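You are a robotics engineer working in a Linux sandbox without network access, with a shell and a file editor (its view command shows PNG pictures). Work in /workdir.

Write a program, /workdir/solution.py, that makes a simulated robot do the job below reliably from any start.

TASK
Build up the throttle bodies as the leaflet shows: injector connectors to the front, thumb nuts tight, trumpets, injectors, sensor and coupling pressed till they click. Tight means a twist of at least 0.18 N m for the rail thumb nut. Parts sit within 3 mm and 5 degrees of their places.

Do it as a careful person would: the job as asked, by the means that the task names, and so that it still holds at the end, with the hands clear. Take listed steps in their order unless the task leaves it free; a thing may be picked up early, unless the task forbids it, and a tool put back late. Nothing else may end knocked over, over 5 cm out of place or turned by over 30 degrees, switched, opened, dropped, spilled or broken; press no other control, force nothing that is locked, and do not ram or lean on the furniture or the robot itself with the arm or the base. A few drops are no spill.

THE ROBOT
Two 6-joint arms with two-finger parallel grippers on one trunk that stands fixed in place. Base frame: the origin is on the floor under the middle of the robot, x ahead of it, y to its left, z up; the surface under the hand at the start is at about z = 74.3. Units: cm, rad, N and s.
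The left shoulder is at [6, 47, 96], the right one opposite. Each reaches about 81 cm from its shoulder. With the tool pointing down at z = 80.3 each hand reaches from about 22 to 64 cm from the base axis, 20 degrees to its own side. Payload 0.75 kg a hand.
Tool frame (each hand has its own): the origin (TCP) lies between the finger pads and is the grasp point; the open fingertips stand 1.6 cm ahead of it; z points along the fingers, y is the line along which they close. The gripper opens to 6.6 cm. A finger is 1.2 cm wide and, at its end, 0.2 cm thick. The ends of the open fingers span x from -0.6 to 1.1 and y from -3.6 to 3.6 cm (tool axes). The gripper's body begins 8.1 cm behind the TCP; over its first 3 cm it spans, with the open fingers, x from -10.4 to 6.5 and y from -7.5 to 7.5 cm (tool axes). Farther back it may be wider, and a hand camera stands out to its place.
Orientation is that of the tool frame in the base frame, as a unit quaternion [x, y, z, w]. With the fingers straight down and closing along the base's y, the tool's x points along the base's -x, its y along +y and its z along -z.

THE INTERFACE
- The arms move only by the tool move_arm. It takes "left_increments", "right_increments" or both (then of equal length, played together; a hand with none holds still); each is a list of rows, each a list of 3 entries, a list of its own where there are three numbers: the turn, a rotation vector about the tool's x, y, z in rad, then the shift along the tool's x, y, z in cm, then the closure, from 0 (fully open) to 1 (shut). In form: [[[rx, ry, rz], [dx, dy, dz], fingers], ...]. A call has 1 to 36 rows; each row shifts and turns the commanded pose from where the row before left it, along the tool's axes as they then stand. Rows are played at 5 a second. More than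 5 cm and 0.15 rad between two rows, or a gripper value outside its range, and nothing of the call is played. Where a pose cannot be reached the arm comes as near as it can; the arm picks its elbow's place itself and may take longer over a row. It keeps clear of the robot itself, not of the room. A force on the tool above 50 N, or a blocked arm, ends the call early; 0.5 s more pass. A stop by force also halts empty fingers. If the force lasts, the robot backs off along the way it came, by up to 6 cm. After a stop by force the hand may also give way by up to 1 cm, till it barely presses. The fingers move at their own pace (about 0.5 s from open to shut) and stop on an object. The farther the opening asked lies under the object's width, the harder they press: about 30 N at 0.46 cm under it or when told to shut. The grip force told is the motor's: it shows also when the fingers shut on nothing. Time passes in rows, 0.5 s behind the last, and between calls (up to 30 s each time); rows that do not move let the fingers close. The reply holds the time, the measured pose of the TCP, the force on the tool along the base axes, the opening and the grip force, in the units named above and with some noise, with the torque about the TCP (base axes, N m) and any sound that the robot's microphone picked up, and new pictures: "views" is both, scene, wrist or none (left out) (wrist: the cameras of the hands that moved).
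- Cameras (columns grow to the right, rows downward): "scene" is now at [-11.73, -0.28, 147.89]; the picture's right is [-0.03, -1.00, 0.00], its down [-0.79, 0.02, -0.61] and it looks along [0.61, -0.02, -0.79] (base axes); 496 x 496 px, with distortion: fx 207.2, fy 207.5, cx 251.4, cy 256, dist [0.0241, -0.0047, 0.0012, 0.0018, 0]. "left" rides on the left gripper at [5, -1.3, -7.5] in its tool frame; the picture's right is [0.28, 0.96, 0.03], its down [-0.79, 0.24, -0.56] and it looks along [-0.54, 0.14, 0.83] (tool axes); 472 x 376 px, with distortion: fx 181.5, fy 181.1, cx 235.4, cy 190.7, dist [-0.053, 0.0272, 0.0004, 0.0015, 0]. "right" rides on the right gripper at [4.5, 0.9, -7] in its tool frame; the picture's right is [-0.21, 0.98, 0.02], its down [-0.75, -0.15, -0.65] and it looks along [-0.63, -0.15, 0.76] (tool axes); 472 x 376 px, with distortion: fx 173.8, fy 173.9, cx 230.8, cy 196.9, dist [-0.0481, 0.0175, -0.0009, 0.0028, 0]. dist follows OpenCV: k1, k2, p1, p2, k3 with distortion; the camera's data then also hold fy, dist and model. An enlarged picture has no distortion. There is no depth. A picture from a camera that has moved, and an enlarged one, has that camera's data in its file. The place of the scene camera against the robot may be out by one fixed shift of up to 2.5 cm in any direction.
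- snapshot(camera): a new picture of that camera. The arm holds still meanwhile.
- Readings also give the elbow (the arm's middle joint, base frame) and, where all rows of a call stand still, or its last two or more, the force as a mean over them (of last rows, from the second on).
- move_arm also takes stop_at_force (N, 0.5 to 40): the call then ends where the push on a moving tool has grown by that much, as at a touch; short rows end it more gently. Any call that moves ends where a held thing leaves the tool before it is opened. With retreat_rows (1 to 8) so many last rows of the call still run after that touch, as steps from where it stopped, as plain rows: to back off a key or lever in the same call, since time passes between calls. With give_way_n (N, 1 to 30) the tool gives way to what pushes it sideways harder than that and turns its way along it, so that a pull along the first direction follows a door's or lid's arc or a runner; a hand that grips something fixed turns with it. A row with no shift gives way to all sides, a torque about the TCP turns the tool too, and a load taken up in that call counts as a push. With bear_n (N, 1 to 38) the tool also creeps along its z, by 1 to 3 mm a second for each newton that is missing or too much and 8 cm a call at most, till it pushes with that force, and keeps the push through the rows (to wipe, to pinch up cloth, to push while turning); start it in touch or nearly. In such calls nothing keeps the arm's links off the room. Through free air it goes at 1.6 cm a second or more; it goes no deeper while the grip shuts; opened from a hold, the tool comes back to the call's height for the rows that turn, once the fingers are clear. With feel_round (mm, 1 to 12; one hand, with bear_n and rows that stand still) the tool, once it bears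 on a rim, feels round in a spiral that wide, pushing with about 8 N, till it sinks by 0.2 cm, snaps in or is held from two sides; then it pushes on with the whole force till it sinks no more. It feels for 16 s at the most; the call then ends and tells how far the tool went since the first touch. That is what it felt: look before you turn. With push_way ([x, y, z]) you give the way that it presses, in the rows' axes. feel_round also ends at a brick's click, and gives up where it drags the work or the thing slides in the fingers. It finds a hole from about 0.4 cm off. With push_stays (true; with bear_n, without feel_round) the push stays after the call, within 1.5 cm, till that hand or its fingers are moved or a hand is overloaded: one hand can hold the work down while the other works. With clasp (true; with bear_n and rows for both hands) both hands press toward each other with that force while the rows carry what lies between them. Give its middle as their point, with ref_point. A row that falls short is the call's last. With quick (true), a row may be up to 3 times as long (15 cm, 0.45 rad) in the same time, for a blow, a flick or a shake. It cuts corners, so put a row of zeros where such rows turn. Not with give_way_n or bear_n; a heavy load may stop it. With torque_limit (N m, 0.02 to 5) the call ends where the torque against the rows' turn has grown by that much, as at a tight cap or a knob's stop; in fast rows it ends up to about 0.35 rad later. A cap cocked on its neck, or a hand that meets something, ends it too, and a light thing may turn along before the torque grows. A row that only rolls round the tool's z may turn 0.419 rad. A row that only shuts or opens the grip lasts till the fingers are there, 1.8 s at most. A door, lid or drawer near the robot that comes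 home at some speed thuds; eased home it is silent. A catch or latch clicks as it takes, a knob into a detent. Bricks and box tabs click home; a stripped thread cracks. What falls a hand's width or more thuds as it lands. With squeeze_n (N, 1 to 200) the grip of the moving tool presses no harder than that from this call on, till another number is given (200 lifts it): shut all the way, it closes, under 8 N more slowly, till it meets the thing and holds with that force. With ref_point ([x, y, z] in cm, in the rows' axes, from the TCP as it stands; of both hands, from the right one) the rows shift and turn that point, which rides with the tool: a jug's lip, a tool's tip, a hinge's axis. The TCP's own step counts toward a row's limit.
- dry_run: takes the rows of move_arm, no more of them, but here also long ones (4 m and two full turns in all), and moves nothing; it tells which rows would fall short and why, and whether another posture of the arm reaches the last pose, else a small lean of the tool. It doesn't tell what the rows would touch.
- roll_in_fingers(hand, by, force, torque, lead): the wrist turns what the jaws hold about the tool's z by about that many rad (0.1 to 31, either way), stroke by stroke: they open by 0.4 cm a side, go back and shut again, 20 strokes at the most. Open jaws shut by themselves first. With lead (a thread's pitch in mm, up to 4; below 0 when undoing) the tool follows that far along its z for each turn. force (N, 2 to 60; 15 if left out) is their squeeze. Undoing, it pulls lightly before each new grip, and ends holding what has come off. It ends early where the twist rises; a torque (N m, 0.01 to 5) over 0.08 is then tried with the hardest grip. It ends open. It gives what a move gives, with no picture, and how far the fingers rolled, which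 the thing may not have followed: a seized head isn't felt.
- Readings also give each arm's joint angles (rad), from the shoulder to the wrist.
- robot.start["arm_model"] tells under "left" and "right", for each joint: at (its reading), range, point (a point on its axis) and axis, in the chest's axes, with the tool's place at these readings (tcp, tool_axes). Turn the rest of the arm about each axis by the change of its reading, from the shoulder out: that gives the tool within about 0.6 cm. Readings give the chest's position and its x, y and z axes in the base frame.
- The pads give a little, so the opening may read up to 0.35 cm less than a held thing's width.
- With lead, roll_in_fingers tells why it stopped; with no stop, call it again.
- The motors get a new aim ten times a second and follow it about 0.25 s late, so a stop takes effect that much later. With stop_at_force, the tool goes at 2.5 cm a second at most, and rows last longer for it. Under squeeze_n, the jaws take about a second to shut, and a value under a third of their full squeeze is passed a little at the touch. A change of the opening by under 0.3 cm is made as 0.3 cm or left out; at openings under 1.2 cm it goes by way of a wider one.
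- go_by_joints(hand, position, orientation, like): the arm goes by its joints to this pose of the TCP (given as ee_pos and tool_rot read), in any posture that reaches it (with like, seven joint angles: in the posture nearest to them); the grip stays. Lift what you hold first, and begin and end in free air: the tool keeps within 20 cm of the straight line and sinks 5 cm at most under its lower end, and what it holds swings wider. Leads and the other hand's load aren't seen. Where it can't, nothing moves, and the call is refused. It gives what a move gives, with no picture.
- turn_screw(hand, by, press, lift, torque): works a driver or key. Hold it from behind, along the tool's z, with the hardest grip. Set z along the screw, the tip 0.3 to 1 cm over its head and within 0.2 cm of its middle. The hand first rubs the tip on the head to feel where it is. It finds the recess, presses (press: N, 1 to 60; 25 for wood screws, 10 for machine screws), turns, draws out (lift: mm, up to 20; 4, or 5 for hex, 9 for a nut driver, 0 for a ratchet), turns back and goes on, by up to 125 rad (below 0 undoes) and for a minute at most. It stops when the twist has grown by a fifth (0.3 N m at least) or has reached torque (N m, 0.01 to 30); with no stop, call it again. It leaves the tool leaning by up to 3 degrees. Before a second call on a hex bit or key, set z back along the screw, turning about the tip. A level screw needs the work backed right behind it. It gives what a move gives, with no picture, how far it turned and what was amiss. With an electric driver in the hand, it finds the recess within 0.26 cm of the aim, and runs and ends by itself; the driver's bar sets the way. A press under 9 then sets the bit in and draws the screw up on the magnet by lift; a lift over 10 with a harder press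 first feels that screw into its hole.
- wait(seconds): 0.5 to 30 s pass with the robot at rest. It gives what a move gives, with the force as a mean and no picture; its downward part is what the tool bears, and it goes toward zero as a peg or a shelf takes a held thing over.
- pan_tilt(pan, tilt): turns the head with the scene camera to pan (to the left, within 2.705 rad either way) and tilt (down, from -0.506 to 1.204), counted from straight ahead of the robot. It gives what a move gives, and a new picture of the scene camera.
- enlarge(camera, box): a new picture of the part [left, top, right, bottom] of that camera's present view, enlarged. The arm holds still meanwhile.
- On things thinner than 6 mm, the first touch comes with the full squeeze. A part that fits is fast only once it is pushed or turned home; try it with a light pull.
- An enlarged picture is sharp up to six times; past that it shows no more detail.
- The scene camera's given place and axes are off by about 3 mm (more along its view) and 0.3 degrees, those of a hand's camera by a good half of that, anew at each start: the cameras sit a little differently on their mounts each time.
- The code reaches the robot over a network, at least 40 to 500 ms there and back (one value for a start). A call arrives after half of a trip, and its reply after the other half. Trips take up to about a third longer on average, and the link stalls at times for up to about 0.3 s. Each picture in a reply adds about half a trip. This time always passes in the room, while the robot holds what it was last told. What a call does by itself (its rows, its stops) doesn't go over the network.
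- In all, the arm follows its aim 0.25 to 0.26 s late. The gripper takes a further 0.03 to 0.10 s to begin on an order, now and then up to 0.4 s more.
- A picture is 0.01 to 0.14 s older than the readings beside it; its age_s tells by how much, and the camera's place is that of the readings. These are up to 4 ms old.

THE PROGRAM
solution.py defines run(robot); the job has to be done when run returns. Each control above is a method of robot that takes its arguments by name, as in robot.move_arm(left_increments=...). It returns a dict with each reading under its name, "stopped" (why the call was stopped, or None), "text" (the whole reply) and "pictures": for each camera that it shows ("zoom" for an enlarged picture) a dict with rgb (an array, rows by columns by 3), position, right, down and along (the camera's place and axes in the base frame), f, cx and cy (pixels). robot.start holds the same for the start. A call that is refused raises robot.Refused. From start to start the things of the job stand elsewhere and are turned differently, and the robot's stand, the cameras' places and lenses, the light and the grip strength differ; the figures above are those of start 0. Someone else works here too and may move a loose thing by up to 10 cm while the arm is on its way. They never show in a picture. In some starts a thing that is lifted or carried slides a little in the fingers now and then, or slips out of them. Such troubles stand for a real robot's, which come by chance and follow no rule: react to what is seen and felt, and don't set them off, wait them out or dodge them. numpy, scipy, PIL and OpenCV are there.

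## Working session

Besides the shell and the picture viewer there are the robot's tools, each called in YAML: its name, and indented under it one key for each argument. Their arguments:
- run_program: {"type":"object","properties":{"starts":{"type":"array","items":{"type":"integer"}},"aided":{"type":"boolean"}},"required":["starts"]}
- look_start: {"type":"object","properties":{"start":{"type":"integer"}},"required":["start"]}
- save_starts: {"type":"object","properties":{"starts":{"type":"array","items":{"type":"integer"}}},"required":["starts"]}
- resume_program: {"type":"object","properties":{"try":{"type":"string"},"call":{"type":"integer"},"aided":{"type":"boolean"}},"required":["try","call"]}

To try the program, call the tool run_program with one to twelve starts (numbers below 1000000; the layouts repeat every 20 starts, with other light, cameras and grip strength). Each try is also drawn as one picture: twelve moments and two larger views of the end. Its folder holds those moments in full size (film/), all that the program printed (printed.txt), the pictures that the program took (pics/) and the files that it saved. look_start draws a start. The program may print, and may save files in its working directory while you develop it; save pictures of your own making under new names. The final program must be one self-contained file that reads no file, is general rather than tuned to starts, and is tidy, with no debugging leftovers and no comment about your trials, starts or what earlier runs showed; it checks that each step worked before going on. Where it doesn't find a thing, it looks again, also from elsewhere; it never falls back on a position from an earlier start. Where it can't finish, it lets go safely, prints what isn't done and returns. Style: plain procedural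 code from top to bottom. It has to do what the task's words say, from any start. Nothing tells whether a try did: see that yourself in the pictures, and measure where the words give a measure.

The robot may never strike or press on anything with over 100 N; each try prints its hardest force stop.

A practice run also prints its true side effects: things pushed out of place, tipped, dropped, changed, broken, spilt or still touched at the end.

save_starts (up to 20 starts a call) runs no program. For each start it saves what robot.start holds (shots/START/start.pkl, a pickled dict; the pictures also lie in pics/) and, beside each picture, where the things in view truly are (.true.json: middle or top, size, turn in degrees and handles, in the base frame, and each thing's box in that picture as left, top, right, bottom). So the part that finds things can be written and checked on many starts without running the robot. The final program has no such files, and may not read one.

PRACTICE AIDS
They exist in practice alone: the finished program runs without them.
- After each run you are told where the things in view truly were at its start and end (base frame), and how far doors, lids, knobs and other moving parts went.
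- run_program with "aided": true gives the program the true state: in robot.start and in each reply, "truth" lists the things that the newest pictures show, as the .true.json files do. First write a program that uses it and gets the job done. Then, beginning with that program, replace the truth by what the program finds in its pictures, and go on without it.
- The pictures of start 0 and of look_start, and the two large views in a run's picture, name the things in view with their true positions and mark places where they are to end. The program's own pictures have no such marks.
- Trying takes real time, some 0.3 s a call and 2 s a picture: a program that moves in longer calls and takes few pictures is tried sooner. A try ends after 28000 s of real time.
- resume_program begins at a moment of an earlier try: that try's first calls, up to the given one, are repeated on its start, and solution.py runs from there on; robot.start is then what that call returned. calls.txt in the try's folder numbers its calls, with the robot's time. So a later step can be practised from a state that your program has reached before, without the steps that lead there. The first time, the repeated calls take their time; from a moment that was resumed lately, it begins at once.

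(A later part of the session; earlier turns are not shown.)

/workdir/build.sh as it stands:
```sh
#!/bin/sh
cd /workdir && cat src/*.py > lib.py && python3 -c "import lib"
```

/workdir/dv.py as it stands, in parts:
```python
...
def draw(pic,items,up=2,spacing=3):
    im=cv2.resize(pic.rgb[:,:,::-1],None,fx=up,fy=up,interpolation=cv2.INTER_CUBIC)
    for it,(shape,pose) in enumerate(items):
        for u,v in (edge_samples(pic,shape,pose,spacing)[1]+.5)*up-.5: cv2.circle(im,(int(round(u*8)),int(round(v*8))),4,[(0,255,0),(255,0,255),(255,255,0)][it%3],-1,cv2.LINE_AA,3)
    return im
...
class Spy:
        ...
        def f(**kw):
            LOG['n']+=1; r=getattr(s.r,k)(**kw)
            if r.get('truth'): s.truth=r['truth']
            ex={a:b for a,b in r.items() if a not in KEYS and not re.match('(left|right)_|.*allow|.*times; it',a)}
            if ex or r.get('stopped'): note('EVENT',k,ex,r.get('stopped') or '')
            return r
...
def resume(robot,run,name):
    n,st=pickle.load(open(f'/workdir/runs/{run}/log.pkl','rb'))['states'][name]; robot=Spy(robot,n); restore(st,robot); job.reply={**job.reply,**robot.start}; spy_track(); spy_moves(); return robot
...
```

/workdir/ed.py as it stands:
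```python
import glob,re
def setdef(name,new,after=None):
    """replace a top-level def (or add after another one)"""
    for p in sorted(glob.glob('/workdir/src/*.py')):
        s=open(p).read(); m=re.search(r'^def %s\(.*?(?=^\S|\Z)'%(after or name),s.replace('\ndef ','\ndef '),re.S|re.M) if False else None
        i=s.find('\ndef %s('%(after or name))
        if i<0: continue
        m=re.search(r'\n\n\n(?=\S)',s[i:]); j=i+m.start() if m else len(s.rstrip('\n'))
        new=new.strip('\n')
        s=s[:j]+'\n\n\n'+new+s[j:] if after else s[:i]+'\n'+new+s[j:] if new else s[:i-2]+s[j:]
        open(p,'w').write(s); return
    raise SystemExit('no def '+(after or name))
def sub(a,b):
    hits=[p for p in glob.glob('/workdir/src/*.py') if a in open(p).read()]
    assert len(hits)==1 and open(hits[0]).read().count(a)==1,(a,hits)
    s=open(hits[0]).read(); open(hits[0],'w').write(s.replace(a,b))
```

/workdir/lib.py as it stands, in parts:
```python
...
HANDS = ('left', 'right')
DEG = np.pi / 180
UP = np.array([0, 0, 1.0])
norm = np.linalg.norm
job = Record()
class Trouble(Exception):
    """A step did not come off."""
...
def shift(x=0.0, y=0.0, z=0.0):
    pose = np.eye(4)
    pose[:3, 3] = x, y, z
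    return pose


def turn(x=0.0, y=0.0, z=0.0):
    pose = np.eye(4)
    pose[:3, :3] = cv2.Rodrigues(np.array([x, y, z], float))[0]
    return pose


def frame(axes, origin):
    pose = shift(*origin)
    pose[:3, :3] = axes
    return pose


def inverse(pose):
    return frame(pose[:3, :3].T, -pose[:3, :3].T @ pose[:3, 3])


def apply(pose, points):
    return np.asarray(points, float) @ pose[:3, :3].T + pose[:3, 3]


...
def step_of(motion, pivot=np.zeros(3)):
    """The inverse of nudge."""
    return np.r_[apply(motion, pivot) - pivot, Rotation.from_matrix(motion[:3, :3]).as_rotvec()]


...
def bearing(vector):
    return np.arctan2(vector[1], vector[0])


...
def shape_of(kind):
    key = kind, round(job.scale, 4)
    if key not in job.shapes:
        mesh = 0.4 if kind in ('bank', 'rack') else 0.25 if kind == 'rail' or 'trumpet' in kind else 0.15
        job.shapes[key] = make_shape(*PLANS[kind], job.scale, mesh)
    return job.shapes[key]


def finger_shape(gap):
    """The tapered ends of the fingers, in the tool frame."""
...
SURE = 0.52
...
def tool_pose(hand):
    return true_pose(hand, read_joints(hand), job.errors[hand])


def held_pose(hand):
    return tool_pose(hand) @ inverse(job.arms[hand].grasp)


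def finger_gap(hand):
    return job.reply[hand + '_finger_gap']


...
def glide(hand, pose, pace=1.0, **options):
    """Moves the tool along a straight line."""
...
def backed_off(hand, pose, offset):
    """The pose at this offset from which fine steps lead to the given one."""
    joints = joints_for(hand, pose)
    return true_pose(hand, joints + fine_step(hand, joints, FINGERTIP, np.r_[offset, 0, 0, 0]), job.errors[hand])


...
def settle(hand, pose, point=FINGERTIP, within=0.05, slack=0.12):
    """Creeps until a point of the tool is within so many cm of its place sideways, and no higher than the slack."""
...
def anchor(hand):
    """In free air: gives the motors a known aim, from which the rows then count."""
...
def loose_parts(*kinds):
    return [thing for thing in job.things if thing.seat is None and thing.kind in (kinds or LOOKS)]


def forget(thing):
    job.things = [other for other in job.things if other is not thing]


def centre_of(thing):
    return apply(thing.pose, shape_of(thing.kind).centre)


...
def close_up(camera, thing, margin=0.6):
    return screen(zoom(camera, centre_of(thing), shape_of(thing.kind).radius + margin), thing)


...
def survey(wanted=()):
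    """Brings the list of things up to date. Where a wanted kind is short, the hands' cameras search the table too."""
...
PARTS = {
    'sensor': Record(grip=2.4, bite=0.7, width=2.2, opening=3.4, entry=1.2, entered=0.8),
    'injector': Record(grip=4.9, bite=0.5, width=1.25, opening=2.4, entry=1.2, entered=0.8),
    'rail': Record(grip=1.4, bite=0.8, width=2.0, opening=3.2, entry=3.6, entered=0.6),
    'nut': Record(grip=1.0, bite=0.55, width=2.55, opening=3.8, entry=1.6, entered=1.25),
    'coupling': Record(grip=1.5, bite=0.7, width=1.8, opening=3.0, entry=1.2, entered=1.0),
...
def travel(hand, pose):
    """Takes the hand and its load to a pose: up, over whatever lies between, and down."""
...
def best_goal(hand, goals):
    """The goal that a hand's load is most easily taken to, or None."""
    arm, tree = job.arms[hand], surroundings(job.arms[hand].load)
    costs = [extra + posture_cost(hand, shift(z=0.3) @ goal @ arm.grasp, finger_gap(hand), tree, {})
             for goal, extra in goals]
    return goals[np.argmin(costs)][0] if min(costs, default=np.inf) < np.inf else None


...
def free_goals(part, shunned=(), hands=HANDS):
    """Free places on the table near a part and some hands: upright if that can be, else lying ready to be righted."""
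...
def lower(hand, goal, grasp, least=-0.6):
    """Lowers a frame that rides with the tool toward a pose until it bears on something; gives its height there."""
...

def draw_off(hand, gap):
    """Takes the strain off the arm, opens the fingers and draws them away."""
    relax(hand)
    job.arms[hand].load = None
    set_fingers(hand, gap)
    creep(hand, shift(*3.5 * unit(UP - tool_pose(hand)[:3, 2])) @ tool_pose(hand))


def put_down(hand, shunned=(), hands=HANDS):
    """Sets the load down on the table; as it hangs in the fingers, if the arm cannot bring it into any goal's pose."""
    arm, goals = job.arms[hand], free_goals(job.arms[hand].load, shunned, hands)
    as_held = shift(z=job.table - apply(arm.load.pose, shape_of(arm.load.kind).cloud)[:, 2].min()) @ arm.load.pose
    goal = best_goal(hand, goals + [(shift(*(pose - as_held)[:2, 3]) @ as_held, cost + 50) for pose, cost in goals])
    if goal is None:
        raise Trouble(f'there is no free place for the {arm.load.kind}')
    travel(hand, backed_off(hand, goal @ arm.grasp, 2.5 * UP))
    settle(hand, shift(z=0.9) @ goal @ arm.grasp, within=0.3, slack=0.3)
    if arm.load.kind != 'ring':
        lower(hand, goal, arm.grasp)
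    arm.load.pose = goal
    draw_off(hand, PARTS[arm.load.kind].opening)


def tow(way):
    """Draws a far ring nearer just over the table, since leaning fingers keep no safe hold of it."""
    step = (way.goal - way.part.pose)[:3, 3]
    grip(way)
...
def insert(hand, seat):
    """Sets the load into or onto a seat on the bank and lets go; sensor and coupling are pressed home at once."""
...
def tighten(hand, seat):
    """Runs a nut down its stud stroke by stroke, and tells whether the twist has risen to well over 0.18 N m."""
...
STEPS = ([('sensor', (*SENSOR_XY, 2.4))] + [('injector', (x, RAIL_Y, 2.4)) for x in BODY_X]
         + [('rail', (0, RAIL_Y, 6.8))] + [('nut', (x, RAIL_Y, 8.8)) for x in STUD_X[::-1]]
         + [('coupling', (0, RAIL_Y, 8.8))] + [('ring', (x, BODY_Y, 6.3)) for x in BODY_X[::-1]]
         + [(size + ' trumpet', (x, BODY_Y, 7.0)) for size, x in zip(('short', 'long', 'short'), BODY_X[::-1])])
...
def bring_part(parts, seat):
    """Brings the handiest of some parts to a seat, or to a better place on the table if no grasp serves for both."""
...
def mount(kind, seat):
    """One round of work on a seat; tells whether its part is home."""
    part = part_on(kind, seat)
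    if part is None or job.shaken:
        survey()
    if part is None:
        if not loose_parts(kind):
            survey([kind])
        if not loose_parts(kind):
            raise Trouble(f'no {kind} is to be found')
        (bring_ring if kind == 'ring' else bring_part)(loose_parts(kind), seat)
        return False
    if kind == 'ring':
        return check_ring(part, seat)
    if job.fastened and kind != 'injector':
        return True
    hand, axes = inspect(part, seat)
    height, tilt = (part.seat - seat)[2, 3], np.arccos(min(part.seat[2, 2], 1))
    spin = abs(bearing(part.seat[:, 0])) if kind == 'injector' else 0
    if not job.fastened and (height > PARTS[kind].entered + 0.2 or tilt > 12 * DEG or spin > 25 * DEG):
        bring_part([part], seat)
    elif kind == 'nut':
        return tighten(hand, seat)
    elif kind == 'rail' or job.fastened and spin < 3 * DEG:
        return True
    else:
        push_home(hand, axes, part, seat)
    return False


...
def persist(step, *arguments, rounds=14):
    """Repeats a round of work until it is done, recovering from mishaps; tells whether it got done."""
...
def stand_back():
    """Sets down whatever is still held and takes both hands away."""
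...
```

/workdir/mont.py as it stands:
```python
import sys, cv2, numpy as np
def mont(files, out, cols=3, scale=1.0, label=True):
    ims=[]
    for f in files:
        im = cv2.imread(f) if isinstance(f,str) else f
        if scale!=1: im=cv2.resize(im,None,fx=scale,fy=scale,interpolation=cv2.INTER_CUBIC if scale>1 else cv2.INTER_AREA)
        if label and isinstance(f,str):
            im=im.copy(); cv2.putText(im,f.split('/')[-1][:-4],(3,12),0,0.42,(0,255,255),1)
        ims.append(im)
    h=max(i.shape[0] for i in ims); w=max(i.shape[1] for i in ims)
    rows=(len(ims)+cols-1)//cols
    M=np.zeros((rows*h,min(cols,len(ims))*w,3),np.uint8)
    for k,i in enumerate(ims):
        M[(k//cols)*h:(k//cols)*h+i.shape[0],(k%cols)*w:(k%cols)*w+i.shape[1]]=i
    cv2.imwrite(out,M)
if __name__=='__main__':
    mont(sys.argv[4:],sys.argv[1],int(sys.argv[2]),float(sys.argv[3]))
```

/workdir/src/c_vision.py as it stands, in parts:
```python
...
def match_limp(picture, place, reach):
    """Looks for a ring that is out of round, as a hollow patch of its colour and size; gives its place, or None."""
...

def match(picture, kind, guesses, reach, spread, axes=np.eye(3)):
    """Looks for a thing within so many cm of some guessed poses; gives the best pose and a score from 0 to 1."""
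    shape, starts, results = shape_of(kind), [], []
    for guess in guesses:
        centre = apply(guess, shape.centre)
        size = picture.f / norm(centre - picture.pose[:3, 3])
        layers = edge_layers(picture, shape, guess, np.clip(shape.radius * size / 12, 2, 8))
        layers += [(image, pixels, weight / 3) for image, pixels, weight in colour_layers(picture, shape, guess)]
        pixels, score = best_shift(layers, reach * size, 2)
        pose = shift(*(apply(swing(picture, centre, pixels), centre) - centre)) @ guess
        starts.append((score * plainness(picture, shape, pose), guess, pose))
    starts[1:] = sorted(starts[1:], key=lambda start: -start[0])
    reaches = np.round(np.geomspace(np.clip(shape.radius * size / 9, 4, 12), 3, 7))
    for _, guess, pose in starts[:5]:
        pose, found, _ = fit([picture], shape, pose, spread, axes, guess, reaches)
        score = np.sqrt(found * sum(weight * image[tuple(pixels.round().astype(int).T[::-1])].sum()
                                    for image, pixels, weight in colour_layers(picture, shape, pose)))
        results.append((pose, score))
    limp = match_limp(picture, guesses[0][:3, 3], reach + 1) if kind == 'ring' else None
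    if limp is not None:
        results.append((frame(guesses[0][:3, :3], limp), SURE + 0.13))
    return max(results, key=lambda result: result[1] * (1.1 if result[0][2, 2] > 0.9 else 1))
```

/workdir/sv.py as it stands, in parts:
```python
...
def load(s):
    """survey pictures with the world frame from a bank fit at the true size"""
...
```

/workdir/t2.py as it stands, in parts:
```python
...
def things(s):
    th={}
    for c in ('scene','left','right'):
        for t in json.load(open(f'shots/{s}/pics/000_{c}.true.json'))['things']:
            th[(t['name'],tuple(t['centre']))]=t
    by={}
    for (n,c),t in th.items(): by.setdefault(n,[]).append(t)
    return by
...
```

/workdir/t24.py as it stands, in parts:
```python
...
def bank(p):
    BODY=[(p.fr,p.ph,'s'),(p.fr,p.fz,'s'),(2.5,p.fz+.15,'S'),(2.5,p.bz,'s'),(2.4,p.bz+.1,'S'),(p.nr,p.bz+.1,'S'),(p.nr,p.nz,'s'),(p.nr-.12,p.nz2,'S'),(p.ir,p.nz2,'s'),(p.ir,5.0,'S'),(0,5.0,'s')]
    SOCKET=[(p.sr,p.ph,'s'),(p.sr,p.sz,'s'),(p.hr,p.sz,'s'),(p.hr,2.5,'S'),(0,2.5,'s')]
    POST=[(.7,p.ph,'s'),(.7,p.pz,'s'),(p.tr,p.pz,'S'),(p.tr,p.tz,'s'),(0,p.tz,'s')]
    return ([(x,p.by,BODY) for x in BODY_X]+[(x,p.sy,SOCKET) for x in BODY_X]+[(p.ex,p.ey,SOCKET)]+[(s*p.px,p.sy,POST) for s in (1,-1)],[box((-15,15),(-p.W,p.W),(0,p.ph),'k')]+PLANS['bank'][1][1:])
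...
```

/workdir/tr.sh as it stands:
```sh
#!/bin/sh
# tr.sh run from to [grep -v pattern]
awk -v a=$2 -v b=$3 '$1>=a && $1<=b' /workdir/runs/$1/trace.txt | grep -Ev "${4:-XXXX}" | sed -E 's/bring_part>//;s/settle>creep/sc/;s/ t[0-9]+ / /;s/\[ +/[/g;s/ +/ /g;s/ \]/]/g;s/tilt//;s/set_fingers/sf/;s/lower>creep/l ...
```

View /workdir/tmp/a.png

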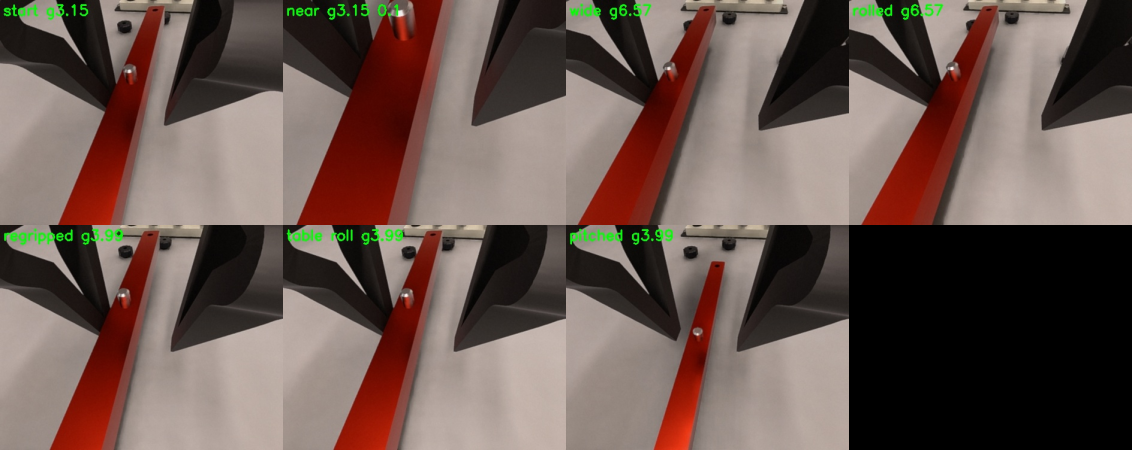

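```bash
cd /workdir; cat > e8.py <<'E'
from ed import *
setdef('shed_rail','''
def shed_rail(hand, rail):
    """Looks whether the rail that was just let go clings to a finger, and if so levers it off against the table."""
    tool, picture = tool_pose(hand), close_up(hand, rail)
    lying, clinging = (match(picture, 'rail', [pose], 1.2, [0.4, 0.4, 0.3, 0.05, 0.05, 0.05])[1]
                       for pose in (rail.pose, held_pose(hand)))
    if clinging > max(lying, SURE - 0.1):
        for pitch in (0.3, -0.3):
            glide(hand, shift(z=-2) @ tool @ turn(y=pitch))
        glide(hand, tool)
''',after='draw_off')
setdef('put_down','''
def put_down(hand, shunned=(), hands=HANDS):
    """Sets the load down on the table; as it hangs in the fingers, if the arm cannot bring it into any goal's pose."""
    part, grasp = job.arms[hand].load, job.arms[hand].grasp
    goals = free_goals(part, shunned, hands)
    as_held = shift(z=job.table - apply(part.pose, shape_of(part.kind).cloud)[:, 2].min()) @ part.pose
    goal = best_goal(hand, goals + [(shift(*(pose - as_held)[:2, 3]) @ as_held, cost + 50) for pose, cost in goals])
    if goal is None:
        raise Trouble(f'there is no free place for the {part.kind}')
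    travel(hand, backed_off(hand, goal @ grasp, 2.5 * UP))
    settle(hand, shift(z=0.9) @ goal @ grasp, within=0.3, slack=0.3)
    if part.kind != 'ring':
        lower(hand, goal, grasp)
    part.pose = goal
    draw_off(hand, PARTS[part.kind].opening)
    if part.kind == 'rail':
        shed_rail(hand, part)
''')
sub("""    if not job.fastened and (height > PARTS[kind].entered + 0.2 or tilt > 12 * DEG or spin > 25 * DEG):
        bring_part([part], seat)
    elif kind == 'nut':
        return tighten(hand, seat)
    elif kind == 'rail' or job.fastened and spin < 3 * DEG:
        return True
""","""    if job.fastened and spin < 5.5 * DEG:
        return True
    if job.fastened or height > PARTS[kind].entered + 0.2 or tilt > 12 * DEG or spin > 25 * DEG:
        bring_part([part], seat)
    elif kind == 'nut':
        return tighten(hand, seat)
    elif kind == 'rail':
        return True
""")
E
python3 e8.py; ./build.sh; grep -E "MARK|SITS inj|snap" runs/042_start226/trace.txt | cut -c1-130 | head -24
```

```text
53 MARK -2
275 MARK -1
307 EVENT move_arm {'heard': 'snap'} 
307 t574 seek>lower>creep l sensor p[-12.02   2.85   2.16] tilt[-0.1 -0. ] yaw89.9 F[-4  2  7] gap1.88 g32.7 T0.01 snap
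312 MARK 0
345 SITS injector [ 6.86 -3.12  2.3 ] [0.2 0.4] -4.2
356 EVENT move_arm {'heard': 'snap'} 
356 t660 mount>push_home>press r injector p[ 6.87 -2.98  2.06] tilt[-0.6 -1.4] yaw-0.2 F[-1 -2 11] gap0.7 g33.2 T0.04 snap
363 SITS injector [ 6.87 -3.13  2.17] [0.3 0.6] 0.8
363 MARK 1
398 EVENT move_arm {'heard': 'snap'} 
398 t720 seek>lower>creep l injector p[ 0.05 -3.07  2.2 ] tilt[-0.2 -0.1] yaw0.1 F[ 6 -8  9] gap0.7 g33.2 T-0.01 snap
406 SITS injector [-0.06 -3.08  2.19] [-0.2  0.6] 10.7
433 SITS injector [-0.05 -3.07  2.22] [-0.1  0.4] 17.3
457 SITS injector [-0.05 -3.08  2.23] [-0.1  0.5] 17.1
476 SITS injector [-0.06 -3.07  2.21] [-0.2  0.5] 17.0
494 SITS injector [-0.06 -3.07  2.23] [-0.1  0.3] 17.2
516 SITS injector [-0.05 -3.07  2.25] [-0.1  0.3] 17.2
540 SITS injector [-0.04 -3.08  2.26] [-0.2  0.3] 17.1
559 SITS injector [-0.05 -3.07  2.27] [-0.1  0.3] 17.3
578 SITS injector [-0.06 -3.07  2.27] [-0.1  0.2] 17.2
595 SITS injector [-0.07 -3.08  2.23] [-0.1  0.4] 17.7
619 SITS injector [-0.06 -3.05  2.15] [-0.1  0.3] 16.9
637 SITS injector [-0.05 -3.06  2.2 ] [-0.1  0.2] 17.3
```

```bash
cd /workdir; python3 - <<'E'
from ed import *
sub("spin < 5.5 * DEG","spin < 4.5 * DEG")
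E
./build.sh; ./tr.sh 042_start226 398 407 | cut -c1-120; cat > solution.py <<'E'
import sys; sys.path.insert(0,'/workdir')
from ringp import *
def run(robot):
    robot=resume(robot,'042_start226','1')
    for h in HANDS: job.arms[h].closure=1-finger_gap(h)/6.65; anchor(h)
    kind,place=STEPS[2]; seat=shift(*np.array(place)*job.scale)
    lib.survey()
    L=[p for p in loose_parts('injector') if norm(centre_of(p)-apply(job.bank.pose@seat,(0,0,2)))<5]
    for p in L: forget(p)
    job.things.append(Record(kind='injector',pose=job.bank.pose@seat,seat=seat)); job.fastened=True
    print(lib.persist(lib.mount,kind,seat,rounds=6)); lib.stand_back()
E
```

```text
398 EVENT move_arm {'heard': 'snap'} 
398 seek>lo l injector p[0.05 -3.07 2.2] [-0.2 -0.1] yaw0.1 F[6 -8 9] gap0.7 g33.2 T-0.01 snap
399 insert>draw_off>relax l injector p[0.04 -3.05 2.21] [-0.2 -0.2] yaw0.1 F[0 1 2] gap0.7 g34.0 T0.0 
400 insert>draw_off>sf l - p[-0.01 -3.15 6.2] [-5.9 -11.4] yaw-124.0 F[-2 3 0] gap2.4 g0.1 T-0.01 
401 insert>draw_off>creep l - p[0.09 -2.97 9.37] [-4.7 -10.4] yaw-123.9 F[-1 1 -3] gap2.4 g0.0 T0.03 
403 inspect>park>travel l - p[-59.45 -0.72 24.47] [-0.6 1.5] yaw-67.3 F[2 0 2] gap2.4 g0.1 T0.0 
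404 inspect>travel r - p[0.13 -3.4 10.67] [-1.9 2.2] yaw-66.5 F[2 2 3] gap5.5 g0.2 T0.0 
405 SEE see_bank r bank [0.44 0.44 -0.12 0.26 -0.18 0.35] q 0.68
406 SEE inspect r injector [0.1 -0.02 -1.62 -0.14 0.55 10.67] q 0.7
406 SITS injector [-0.06 -3.08 2.19] [-0.2 0.6] 10.7
407 push_home>sc r - p[0.23 -3.45 7.42] [-0.6 0.3] yaw-66.2 F[-1 -3 2] gap2.2 g0.0 T0.02 
```

resume_program:
  try: "042_start226"
  call: 406

```text
start 226: the program ran to its end; ended at 779 s after 14 calls; force stops 0; side effects: none; picture: runs/046_start226/film.png
truly, at the start (base frame, cm): trumpet seal ring middle [31.0, -11.4, 75.3]; trumpet seal ring middle [54.8, -44.9, 75.3]; trumpet seal ring middle [57.2, -34.7, 75.3]; fuel rail middle [52.5, 9.9, 76.5], turned -83.0 degrees; short intake trumpet middle [52.7, -65.7, 76.8], turned 135.0 degrees; green injector middle [58.9, 10.6, 78.0], turned -96.0 degrees; long intake trumpet middle [45.2, -44.8, 77.8], turned 78.0 degrees; green injector middle [58.4, 6.2, 78.0], turned -96.0 degrees; short intake trumpet middle [52.7, -56.3, 76.8], turned 89.0 degrees; green injector middle [57.9, 1.8, 78.0], turned -96.0 degrees; air pressure sensor middle [59.9, 14.9, 77.5], turned -96.0 degrees; fuel coupling middle [32.2, -4.7, 75.8], turned -91.0 degrees; rail thumb nut middle [47.1, 9.4, 75.7], turned 78.0 degrees; rail thumb nut middle [43.7, 18.8, 75.7], turned 79.0 degrees; throttle body bank middle [48.2, -20.5, 79.8], turned -96.0 degrees
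truly, at the end (base frame, cm): trumpet seal ring middle [36.3, -42.4, 75.3]; trumpet seal ring middle [54.8, -44.9, 75.3]; trumpet seal ring middle [57.2, -34.7, 75.3]; fuel rail middle [44.6, 26.4, 76.5], turned -29.0 degrees; short intake trumpet middle [52.7, -65.7, 76.8], turned 135.0 degrees; green injector middle [32.0, -7.7, 79.7], turned -91.0 degrees; long intake trumpet middle [45.2, -44.8, 77.8], turned 78.0 degrees; green injector middle [32.3, -0.8, 79.7], turned -74.0 degrees; short intake trumpet middle [52.7, -56.3, 76.8], turned 89.0 degrees; green injector middle [57.9, 1.8, 78.0], turned -96.0 degrees; air pressure sensor middle [39.1, 11.4, 79.2], turned -103.0 degrees; fuel coupling middle [32.5, -30.1, 75.8], turned -143.0 degrees; rail thumb nut middle [36.6, 22.5, 75.7], turned 79.0 degrees; rail thumb nut middle [43.7, 18.8, 75.7], turned 79.0 degrees
True
```

```bash
cd /workdir; ./tr.sh 046_start226 0 999 "identify|bank_in" | cut -c1-125 | head -90
```

```text
367 survey>park>travel r - p[57.45 4.57 24.56] [-0.3 0.] yaw-107.6 F[1 0 5] gap5.5 g0.2 T0.04 
370 SEE still_there s injector [-0.19 -0. -0.01 0. -0. -0.01] q 0.14
373 inspect>hover>travel r - p[0.27 -3.26 10.56] [-1.1 0.9] yaw-67.6 F[1 0 3] gap5.5 g0.0 T0.05 
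374 SEE see_bank r bank [-0.32 0.39 -0.11 0.23 0.02 -0.09] q 0.67
375 SEE inspect r injector [0.04 0.07 -1.56 -0.01 0.76 -1.28] q 0.64
375 SITS injector [-0.05 -3.12 2.25] [-0. 0.8] -1.3
377 stand_back>park>travel r - p[57.47 4.53 24.86] [0.2 0.1] yaw-107.8 F[1 -1 3] gap5.5 g0.1 T0.04 
```

```bash
cd /workdir; cat > t50.py <<'E'
import sys,glob,pickle; sys.path.insert(0,'/workdir')
from dv import *
from multiprocessing import Pool
def one(f):
    r=pickle.load(open(f,'rb'))
    if r.kind!='injector' or r.who!='inspect': return
    job.scale=r.scale; job.greys=r.greys; job.shapes={}
    r.pic.screens=[(shape_of(k),p) for k,p in r.things]+[(finger_shape(r.gap-.1),r.tool)]
    bank=[p for k,p in r.things if k=='bank'][0]; yaw=lambda p:np.degrees(bearing((inverse(bank)@p)[:,0]))
    sp=[0.07, 0.07, 0.7, 0.04, 0.04, 0.15]
    G=[r.pose@turn(z=a*DEG) for a in (0,*range(8,360,8))]
    p,q=match(r.pic,'injector',G,.3,sp)
    if '046' in f: cv2.imwrite('tmp/a.png',np.hstack([draw(r.pic,[(shape_of('injector'),x)],1,5)[::-1,::-1] for x in (r.pose,p)]))
    return f'{f[5:8]}/{f[14:17]}:{f[-7:-4]} {yaw(r.pose):.1f}({r.q:.2f})>{yaw(p):.1f}({q:.2f})'
with Pool(8) as P: R=[x for x in P.map(one,sorted(glob.glob('runs/046*/m*.pkl')+glob.glob('runs/042*/m0[2-4]*.pkl'))) if x]
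print(' | '.join(R))
E
rm -f tmp/a.png; python3 t50.py
```

```text
042/221:280 -0.7(0.67)>-0.4(0.68) | 042/221:298 -0.3(0.70)>-0.7(0.70) | 042/221:332 -0.5(0.71)>-1.8(0.76) | 042/221:354 -4.7(0.78)>-4.6(0.79) | 042/221:376 -1.9(0.73)>-4.7(0.77) | 042/221:407 0.3(0.80)>0.4(0.80) | 042/222:253 -1.0(0.75)>-1.7(0.76) | 042/222:273 -0.7(0.74)>-0.7(0.73) | 042/222:310 1.9(0.75)>1.3(0.75) | 042/222:332 0.1(0.79)>0.5(0.79) | 042/222:363 -0.7(0.79)>-0.3(0.79) | 042/222:388 0.7(0.80)>0.6(0.80) | 042/224:212 0.1(0.73)>-0.3(0.73) | 042/224:230 -0.6(0.75)>-0.6(0.75) | 042/224:270 0.3(0.75)>-1.6(0.79) | 042/224:295 0.8(0.76)>-0.6(0.78) | 042/224:327 -0.5(0.81)>-0.6(0.81) | 042/224:348 -0.8(0.81)>-0.7(0.80) | 042/226:345 -4.2(0.81)>-4.1(0.80) | 042/226:363 0.8(0.79)>0.9(0.79) | 042/226:406 10.7(0.70)>17.6(0.80) | 042/226:433 17.3(0.80)>17.6(0.80) | 042/226:457 17.1(0.79)>17.0(0.79) | 042/226:476 17.0(0.79)>17.0(0.79) | 042/226:494 17.2(0.78)>17.3(0.79) | 042/231:255 0.3(0.75)>0.2(0.75) | 042/231:273 -0.2(0.73)>-0.2(0.74) | 042/231:310 2.2(0.76)>2.5(0.77) | 042/231:331 -2.4(0.77)>-2.4(0.77) | 042/231:361 0.4(0.72)>0.5(0.72) | 042/231:380 -1.4(0.74)>-0.8(0.74) | 042/233:270 -1.2(0.73)>-1.7(0.74) | 042/233:287 -0.4(0.77)>-0.4(0.76) | 042/233:320 6.8(0.77)>5.3(0.79) | 042/233:343 0.2(0.76)>0.5(0.76) | 042/233:380 0.6(0.74)>0.5(0.75) | 042/236:217 0.2(0.73)>-0.0(0.74) | 042/236:252 1.1(0.72)>-1.5(0.74) | 042/236:274 -0.2(0.72)>0.3(0.74) | 042/236:307 -5.5(0.73)>-16.1(0.80) | 042/236:325 -1.1(0.82)>-0.9(0.81) | 042/237:271 0.9(0.79)>-0.6(0.80) | 042/237:311 -1.3(0.77)>-1.3(0.77) | 046/226:375 -1.3(0.64)>19.6(0.78)
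```

View /workdir/tmp/a.png

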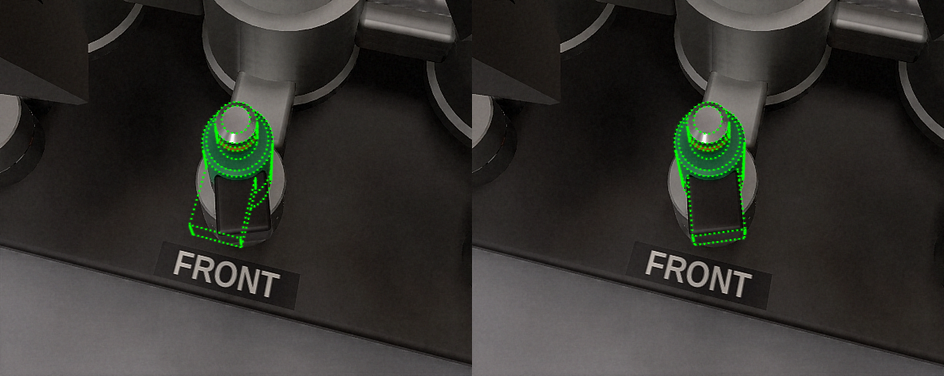

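```bash
cd /workdir; cat > e8.py <<'E'
from ed import *
sub('''def match(picture, kind, guesses, reach, spread, axes=np.eye(3)):
    """Looks for a thing within so many cm of some guessed poses; gives the best pose and a score from 0 to 1."""
    shape, starts, results = shape_of(kind), [], []
''','''def best_fit(picture, shape, guesses, reach, spread, axes):
    """Slides each guessed pose to where it suits best, and fits the first and the likeliest others."""
    starts, results = [], []
''')
sub('''    limp = match_limp(picture, guesses[0][:3, 3], reach + 1) if kind == 'ring' else None
    if limp is not None:
        results.append((frame(guesses[0][:3, :3], limp), SURE + 0.13))
''','')
setdef('match','''
def match(picture, kind, guesses, reach, spread, axes=np.eye(3)):
    """Looks for a thing within so many cm of some guessed poses; gives the best pose and a score from 0 to 1."""
    pose, score = best_fit(picture, shape_of(kind), guesses, reach, spread, axes)
    if kind == 'injector' and picture.camera in HANDS:
        spins = [pose @ turn(z=spin * DEG) for spin in range(0, 360, 8)]
        pose, score = best_fit(picture, shape_of(kind), spins, 0.3, spread, axes)
    if kind == 'ring' and score < SURE + 0.13:
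        place = match_limp(picture, guesses[0][:3, 3], reach + 1)
        if place is not None:
            pose, score = frame(guesses[0][:3, :3], place), SURE + 0.13
    return pose, score
''',after='best_fit')
E
python3 e8.py; ./build.sh; cat > t50.py <<'E'
import sys,glob,pickle; sys.path.insert(0,'/workdir')
from dv import *
from multiprocessing import Pool
def one(f):
    r=pickle.load(open(f,'rb'))
    if r.kind!='injector' or r.who not in('see_load','see_loose'): return
    job.scale=r.scale; job.greys=r.greys; job.shapes={}
    r.pic.screens=[(shape_of(k),p) for k,p in r.things]+[(finger_shape(r.gap-.1),r.tool)]
    p,q=match(r.pic,'injector',r.guesses,*r.args[0],**r.args[1]); d=step_of(inverse(r.pose)@p)*[1,1,1,57.3,57.3,57.3]
    im=np.vstack([draw(r.pic,[(shape_of('injector'),x)],1,7)[::-1,::-1] for x in (r.pose,p)])
    return d,f'{f[5:8]}/{f[14:17]}:{f[-7:-4]} {r.who[4:]} {d.round(2)} {r.q:.2f}>{q:.2f}',cv2.resize(im,None,fx=.5,fy=.5,interpolation=cv2.INTER_AREA)
with Pool(8) as P: R=[x for x in P.map(one,sorted(glob.glob('runs/042*/m0[1-3]*.pkl'))) if x]
D=np.array([r[0] for r in R]); print(len(R),np.percentile(abs(D),[50,90],axis=0))
B=sorted(R,key=lambda r:-abs(r[0][5]))[:14]
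for r in B: print(r[1])
mont([r[2] for r in B],'tmp/a.png',7)
E
rm -f tmp/a.png; python3 t50.py
```

```text
110 [[0.   0.01 0.02 0.07 0.1  0.23]
 [0.03 0.04 0.06 0.32 0.44 2.12]]
042/236:235 load [   0.     -0.04    0.01   -0.04   -0.51 -159.85] 0.62>0.63
042/226:386 load [  -0.01    0.01    0.01   -0.14    0.25 -159.71] 0.50>0.65
042/226:390 load [   0.      0.01   -0.02    0.03    0.03 -152.38] 0.49>0.68
042/226:391 load [   0.      0.03   -0.03    0.19    0.23 -152.13] 0.52>0.66
042/226:387 load [  -0.01    0.03    0.06    0.17    0.69 -137.14] 0.45>0.60
042/226:383 load [-0.06  0.12  0.02  1.59  0.36 20.51] 0.54>0.59
042/231:291 load [ 0.    0.03 -0.04  0.27  0.15 11.  ] 0.63>0.80
042/226:382 load [-0.23 -0.09  0.05  0.76 -0.54  8.47] 0.37>0.40
042/221:344 load [ 0.    0.02 -0.04 -0.03 -0.09 -2.73] 0.66>0.70
042/231:345 load [-0.03 -0.08  0.1   0.2   1.18  2.23] 0.72>0.74
042/224:281 load [ 0.01  0.07 -0.17 -0.25 -0.27 -2.13] 0.65>0.75
042/231:294 load [ 0.    0.05 -0.03  0.5   0.13  2.12] 0.74>0.80
042/222:232 load [ 0.    0.02 -0.02  0.07  0.14  1.96] 0.80>0.80
042/231:368 load [ 0.   -0.01  0.   -0.09 -0.05 -1.61] 0.71>0.72
```

View /workdir/tmp/a.png

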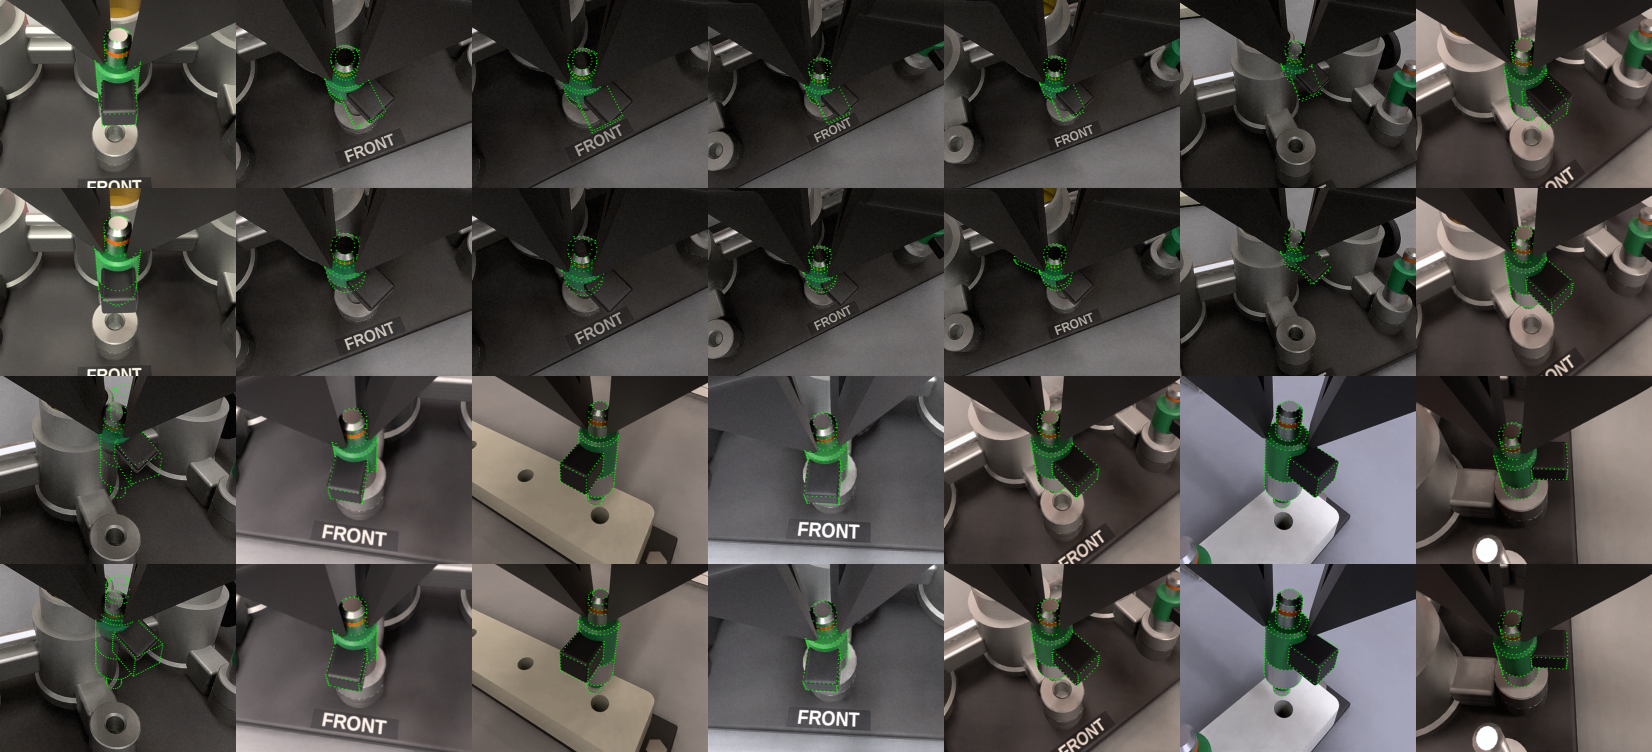

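```bash
cd /workdir; python3 - <<'E'
from ed import *
sub("for spin in range(0, 360, 8)]","for spin in sorted(range(-48, 49, 8), key=abs)]")
E
./build.sh; python3 t50.py | head -12
```

```text
110 [[0.01 0.01 0.02 0.09 0.1  0.26]
 [0.03 0.04 0.06 0.48 0.4  2.14]]
042/226:383 load [-0.06  0.12  0.02  1.59  0.36 20.51] 0.54>0.59
042/226:391 load [-0.02  0.09 -0.06  0.95  0.06 18.88] 0.52>0.66
042/226:387 load [-0.05  0.08  0.    1.25  0.4  18.82] 0.45>0.60
042/226:390 load [-0.    0.03 -0.06  0.16  0.07 16.6 ] 0.49>0.62
042/226:386 load [-0.01  0.03 -0.04  0.25  0.1  15.99] 0.50>0.61
042/226:382 load [-0.28 -0.07  0.12  2.41 -0.17 12.05] 0.37>0.41
042/231:291 load [ 0.    0.03 -0.04  0.27  0.15 11.  ] 0.63>0.80
042/221:342 load [ 0.    0.01 -0.04 -0.1  -0.08 -2.74] 0.65>0.68
042/221:344 load [ 0.    0.02 -0.04 -0.03 -0.09 -2.73] 0.66>0.70
042/221:340 load [ 0.02 -0.   -0.08 -0.55 -0.29 -2.68] 0.66>0.72
```

resume_program:
  try: "042_start226"
  call: 406

```text
start 226: the program ran to its end; ended at 899 s after 86 calls; force stops 0; side effects: none; picture: runs/047_start226/film.png
truly, at the start (base frame, cm): trumpet seal ring middle [31.0, -11.4, 75.3]; trumpet seal ring middle [54.8, -44.9, 75.3]; trumpet seal ring middle [57.2, -34.7, 75.3]; fuel rail middle [52.5, 9.9, 76.5], turned -83.0 degrees; short intake trumpet middle [52.7, -65.7, 76.8], turned 135.0 degrees; green injector middle [58.9, 10.6, 78.0], turned -96.0 degrees; long intake trumpet middle [45.2, -44.8, 77.8], turned 78.0 degrees; green injector middle [58.4, 6.2, 78.0], turned -96.0 degrees; short intake trumpet middle [52.7, -56.3, 76.8], turned 89.0 degrees; green injector middle [57.9, 1.8, 78.0], turned -96.0 degrees; air pressure sensor middle [59.9, 14.9, 77.5],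 turned -96.0 degrees; fuel coupling middle [32.2, -4.7, 75.8], turned -91.0 degrees; rail thumb nut middle [47.1, 9.4, 75.7], turned 78.0 degrees; rail thumb nut middle [43.7, 18.8, 75.7], turned 79.0 degrees; throttle body bank middle [48.2, -20.5, 79.8], turned -96.0 degrees
truly, at the end (base frame, cm): trumpet seal ring middle [36.3, -42.4, 75.3]; trumpet seal ring middle [54.8, -44.9, 75.3]; trumpet seal ring middle [57.2, -34.7, 75.3]; fuel rail middle [44.6, 26.4, 76.5], turned -29.0 degrees; short intake trumpet middle [52.7, -65.7, 76.8], turned 135.0 degrees; green injector middle [29.1, -6.1, 79.7], turned -96.0 degrees; long intake trumpet middle [45.2, -44.8, 77.8], turned 78.0 degrees; green injector middle [30.0, 0.9, 79.7], turned -96.0 degrees; short intake trumpet middle [52.7, -56.3, 76.8], turned 89.0 degrees; green injector middle [57.9, 1.8, 78.0], turned -96.0 degrees; air pressure sensor middle [37.8, 12.2, 79.2], turned -109.0 degrees; fuel coupling middle [32.5, -30.1, 75.8], turned -143.0 degrees; rail thumb nut middle [36.6, 22.5, 75.7], turned 79.0 degrees; rail thumb nut middle [43.7, 18.8, 75.7], turned 79.0 degrees
True
```

```bash
cd /workdir; ./tr.sh 047_start226 0 999 "identify|bank_in|sc " | cut -c1-125 | head -70
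```

```text
367 survey>park>travel r - p[57.48 4.56 24.54] [-0.2 0.] yaw-107.4 F[1 1 4] gap5.5 g0.0 T0.01 
370 SEE still_there s injector [-0.19 -0. -0.01 0. -0. -0.01] q 0.14
373 inspect>hover>travel r - p[0.3 -3.28 10.33] [-1.2 1.] yaw-67.5 F[3 4 3] gap5.5 g0.1 T0.01 
374 SEE see_bank r bank [-0.33 0.41 -0.12 0.23 -0.04 -0.07] q 0.67
375 SEE inspect r injector [0.11 -0.07 -1.66 0. 0.29 16.09] q 0.77
375 SITS injector [-0.06 -3.06 2.15] [-0. 0.4] 16.1
377 grip>park>travel r - p[57.44 4.48 24.9] [0.2 0.3] yaw-107.8 F[1 0 2] gap5.5 g0.1 T0.02 
379 pick>grip>travel l - p[-0.24 -3.04 10.99] [1.4 0.6] yaw-118.8 F[2 -4 3] gap4.5 g0.1 T-0.02 
380 SEE see_loose l injector [-0.41 -0.6 0.59 0.02 0.84 1.85] q 0.72
381 grip>sc l - p[0.45 -3.31 9.89] [2.2 0.5] yaw-116.9 F[3 -2 3] gap2.4 g0.0 T-0.01 
382 grip>sc l - p[0.48 -3.51 7.74] [1.8 -0.5] yaw-116.8 F[0 3 1] gap2.4 g0.1 T-0.03 
383 grip>sc l - p[0.51 -3.52 6.85] [1.4 -0.5] yaw-116.8 F[0 1 2] gap2.4 g0.0 T-0.01 
384 pick>grip>sf l - p[0.48 -3.5 6.84] [1.3 -0.4] yaw-116.8 F[-1 3 3] gap0.68 g33.1 T0.0 
385 pick>creep l injector p[0.17 -3.87 2.79] [1. 1.7] yaw17.5 F[6 -13 -14] gap0.68 g33.2 T-0.01 
386 SEE see_load l injector [0.07 -0.04 -0.03 -1.23 -0.57 -0.84] q 0.67
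387 insert>travel l injector p[-0.54 -4.68 3.56] [1.2 1.8] yaw-0.5 F[-7 1 2] gap0.71 g33.1 T-0.01 
388 SEE see_bank l bank [-0.06 0.64 -0.29 1.32 2.39 1.8] q 0.37
390 SEE see_load l injector [-0.2 -0.09 -0.05 0.35 4.62 13.75] q 0.65
391 insert>glide l injector p[-0. -4.47 3.71] [-0.2 1.3] yaw0.1 F[2 -15 -7] gap0.73 g33.0 T0.14 
392 SEE see_bank l bank [1.48 0.25 0.89 0.74 0.17 1.7] q 0.36
393 PRINT Trying again: the bank is not where it was
394 recover>relax l injector p[0.06 -4.59 3.64] [-0.3 1.5] yaw-0.0 F[-1 0 -7] gap0.72 g32.7 T-0.01 
395 SEE see_load l injector [-0.17 -0.06 0.01 1.26 3.5 11.4] q 0.75
396 EVENT move_arm {'heard': 'pop'} 
396 recover>glide l injector p[-0.22 -5.15 11.61] [-0.2 5.4] yaw11.3 F[0 1 -4] gap0.69 g33.4 T0.01 pop
400 survey>park>travel l injector p[-57.94 1.1 19.67] [-9.5 -0.7] yaw89.1 F[1 1 4] gap0.68 g33.1 T0.01 
405 insert>travel l injector p[0.26 -3. 5.84] [-1.2 -1.] yaw-0.1 F[0 -2 2] gap0.68 g32.7 T-0.01 
406 SEE see_bank l bank [-0.73 -0. 0.47 0.57 0.63 -0.12] q 0.61
407 SEE see_load l injector [0.14 0.08 -0.05 1.96 -5.12 1.23] q 0.74
408 insert>glide l injector p[-0. -2.99 5.42] [-1. -0.8] yaw0.1 F[-3 5 0] gap0.68 g33.6 T0.02 
409 SEE see_bank l bank [0.09 -0.07 0.49 0.46 0.63 -0.13] q 0.64
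410 SEE see_load l injector [0.04 -0.02 0.01 -0.08 -0.33 -0.08] q 0.76
411 insert>sc l injector p[-0.07 -3.21 4.17] [-0.2 -0.5] yaw0.2 F[-3 5 1] gap0.68 g32.9 T-0.02 
412 insert>sc l injector p[0.04 -3.11 3.62] [-0.2 -0.1] yaw-0.3 F[-7 9 -1] gap0.68 g33.1 T0.02 
413 seek>lo l injector p[0.19 -3.06 3.61] [-0.7 0.1] yaw-0.1 F[0 0 2] gap0.68 g33.3 T-0.03 
414 seek>lo l injector p[0.05 -2.91 3.22] [-0.4 -0.4] yaw0.5 F[-1 2 2] gap0.68 g32.9 T0.01 
415 seek>lo l injector p[-0.02 -3.07 3.13] [0.1 -0.1] yaw0.1 F[-3 7 3] gap0.68 g33.1 T-0.02 
416 seek>lo l injector p[-0.09 -3.26 2.58] [0.4 0.3] yaw-0.3 F[-1 2 1] gap0.68 g32.6 T-0.02 
417 insert>draw_off>relax l injector p[-0.11 -3.23 2.59] [0.4 0.3] yaw-0.5 F[1 -2 -1] gap0.68 g33.0 T-0.04 
418 insert>draw_off>sf l - p[-0.11 -3.21 6.85] [4.5 3.] yaw-160.2 F[0 0 -1] gap2.38 g0.0 T-0.02 
419 insert>draw_off>creep l - p[-0.39 -3.34 10.15] [5.3 3.2] yaw-160.2 F[0 -1 -4] gap2.38 g0.0 T-0.02 
420 inspect>hover>travel l - p[-0.18 -3.06 11.05] [1.9 2.2] yaw-106.1 F[2 -2 4] gap5.48 g0.0 T0.0 
421 SEE see_bank l bank [0. -0.15 0.4 0.31 0.89 0.14] q 0.54
422 SEE inspect l injector [0.06 0.05 -1.5 -0.44 -0.16 -2.93] q 0.62
422 SITS injector [-0.01 -3.05 2.31] [0. 0.1] -3.2
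423 push_home>sc l - p[-0.17 -3.15 7.72] [0.9 1.2] yaw-106.0 F[0 -2 3] gap2.18 g0.0 T-0.05 
424 push_home>sc l - p[-0.24 -3.16 7.46] [0.7 1.] yaw-106.3 F[-3 4 1] gap2.18 g0.1 T0.04 
425 push_home>sc l - p[-0.14 -3.15 7.6] [0.6 1.4] yaw-106.6 F[3 -4 -3] gap2.18 g0.1 T0.0 
426 push_home>sc l - p[0.11 -3.08 7.65] [1.4 1.6] yaw-106.6 F[3 -6 -1] gap2.18 g0.1 T0.01 
427 push_home>sc l - p[0.1 -3.06 7.65] [1.4 1.6] yaw-106.3 F[2 -4 -3] gap2.18 g0.0 T-0.01 
428 push_home>sc l - p[-0.08 -3.06 7.77] [1. 1.5] yaw-106.4 F[0 1 -4] gap2.18 g0.0 T0.0 
429 push_home>sc l - p[0.03 -2.93 6.9] [1.1 2.] yaw-106.4 F[0 -1 2] gap2.18 g0.1 T-0.04 
430 push_home>sc l - p[-0.14 -3.09 6.01] [0.3 1.6] yaw-106.3 F[-4 9 1] gap2.18 g0.1 T0.05 
431 push_home>sc l - p[0.03 -3.17 6.39] [1. 1.1] yaw-106.2 F[4 -6 -2] gap2.18 g0.0 T0.0 
432 push_home>sc l - p[0.16 -3.05 6.39] [1.1 1.4] yaw-106.5 F[2 -4 1] gap2.18 g0.0 T0.04 
433 push_home>sc l - p[0.02 -3.09 6.39] [0.8 1.3] yaw-106.5 F[-1 4 0] gap2.18 g0.0 T0.03 
434 push_home>sf l - p[0.02 -3.09 6.39] [0.8 1.3] yaw-106.5 F[-2 3 1] gap0.7 g33.0 T0.02 
435 SEE see_load l injector [-0.01 -0.03 -0.05 1.05 -0.36 -0.24] q 0.61
436 push_home>roll l injector p[-0.02 -3.03 2.27] [1.1 -0.1] yaw0.3 F[-1 1 1] gap0.7 g33.1 T0.01 
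437 SEE see_load l injector [0.02 0. 0.02 0.06 -0.43 0.26] q 0.56
438 SEE see_load l injector [0.02 -0. 0.02 0.01 -0.69 0.72] q 0.65
439 push_home>press l injector p[-0.03 -2.96 2.29] [1.1 -0.8] yaw0.9 F[-1 1 3] gap0.7 g33.4 T0.02 
440 EVENT move_arm {'heard': 'snap'} 
440 push_home>press l injector p[-0.03 -2.99 2.14] [1. -0.9] yaw0.9 F[-1 1 6] gap0.7 g32.9 T0.01 snap
441 push_home>press l injector p[-0.07 -2.98 2.15] [1.1 -0.9] yaw0.9 F[-3 4 1] gap0.7 g33.2 T0.02 
442 push_home>draw_off>relax l injector p[-0.07 -2.98 2.16] [1.1 -0.8] yaw0.9 F[3 -6 -4] gap0.7 g32.5 T-0.01 
443 push_home>draw_off>sf l - p[-0.01 -3.09 6.25] [0.7 1.4] yaw-102.9 F[3 -5 -1] gap2.4 g0.1 T-0.04 
444 push_home>draw_off>creep l - p[-0.18 -3.13 9.46] [1.6 1.8] yaw-102.9 F[0 0 -4] gap2.4 g0.0 T0.02 
445 inspect>hover>travel l - p[-0.09 -3.21 10.94] [1.8 2.2] yaw-106.4 F[1 -2 3] gap5.5 g0.1 T0.02 
446 SEE see_bank l bank [0.05 -0.05 0.42 0.34 0.99 -0.03] q 0.58
```

```bash
cd /workdir; cp wrap.py solution.py; cat solution.py; nproc
```

```text
import sys; sys.path.insert(0,'/workdir')
from dv import *
def run(robot): whole(robot)
2
```

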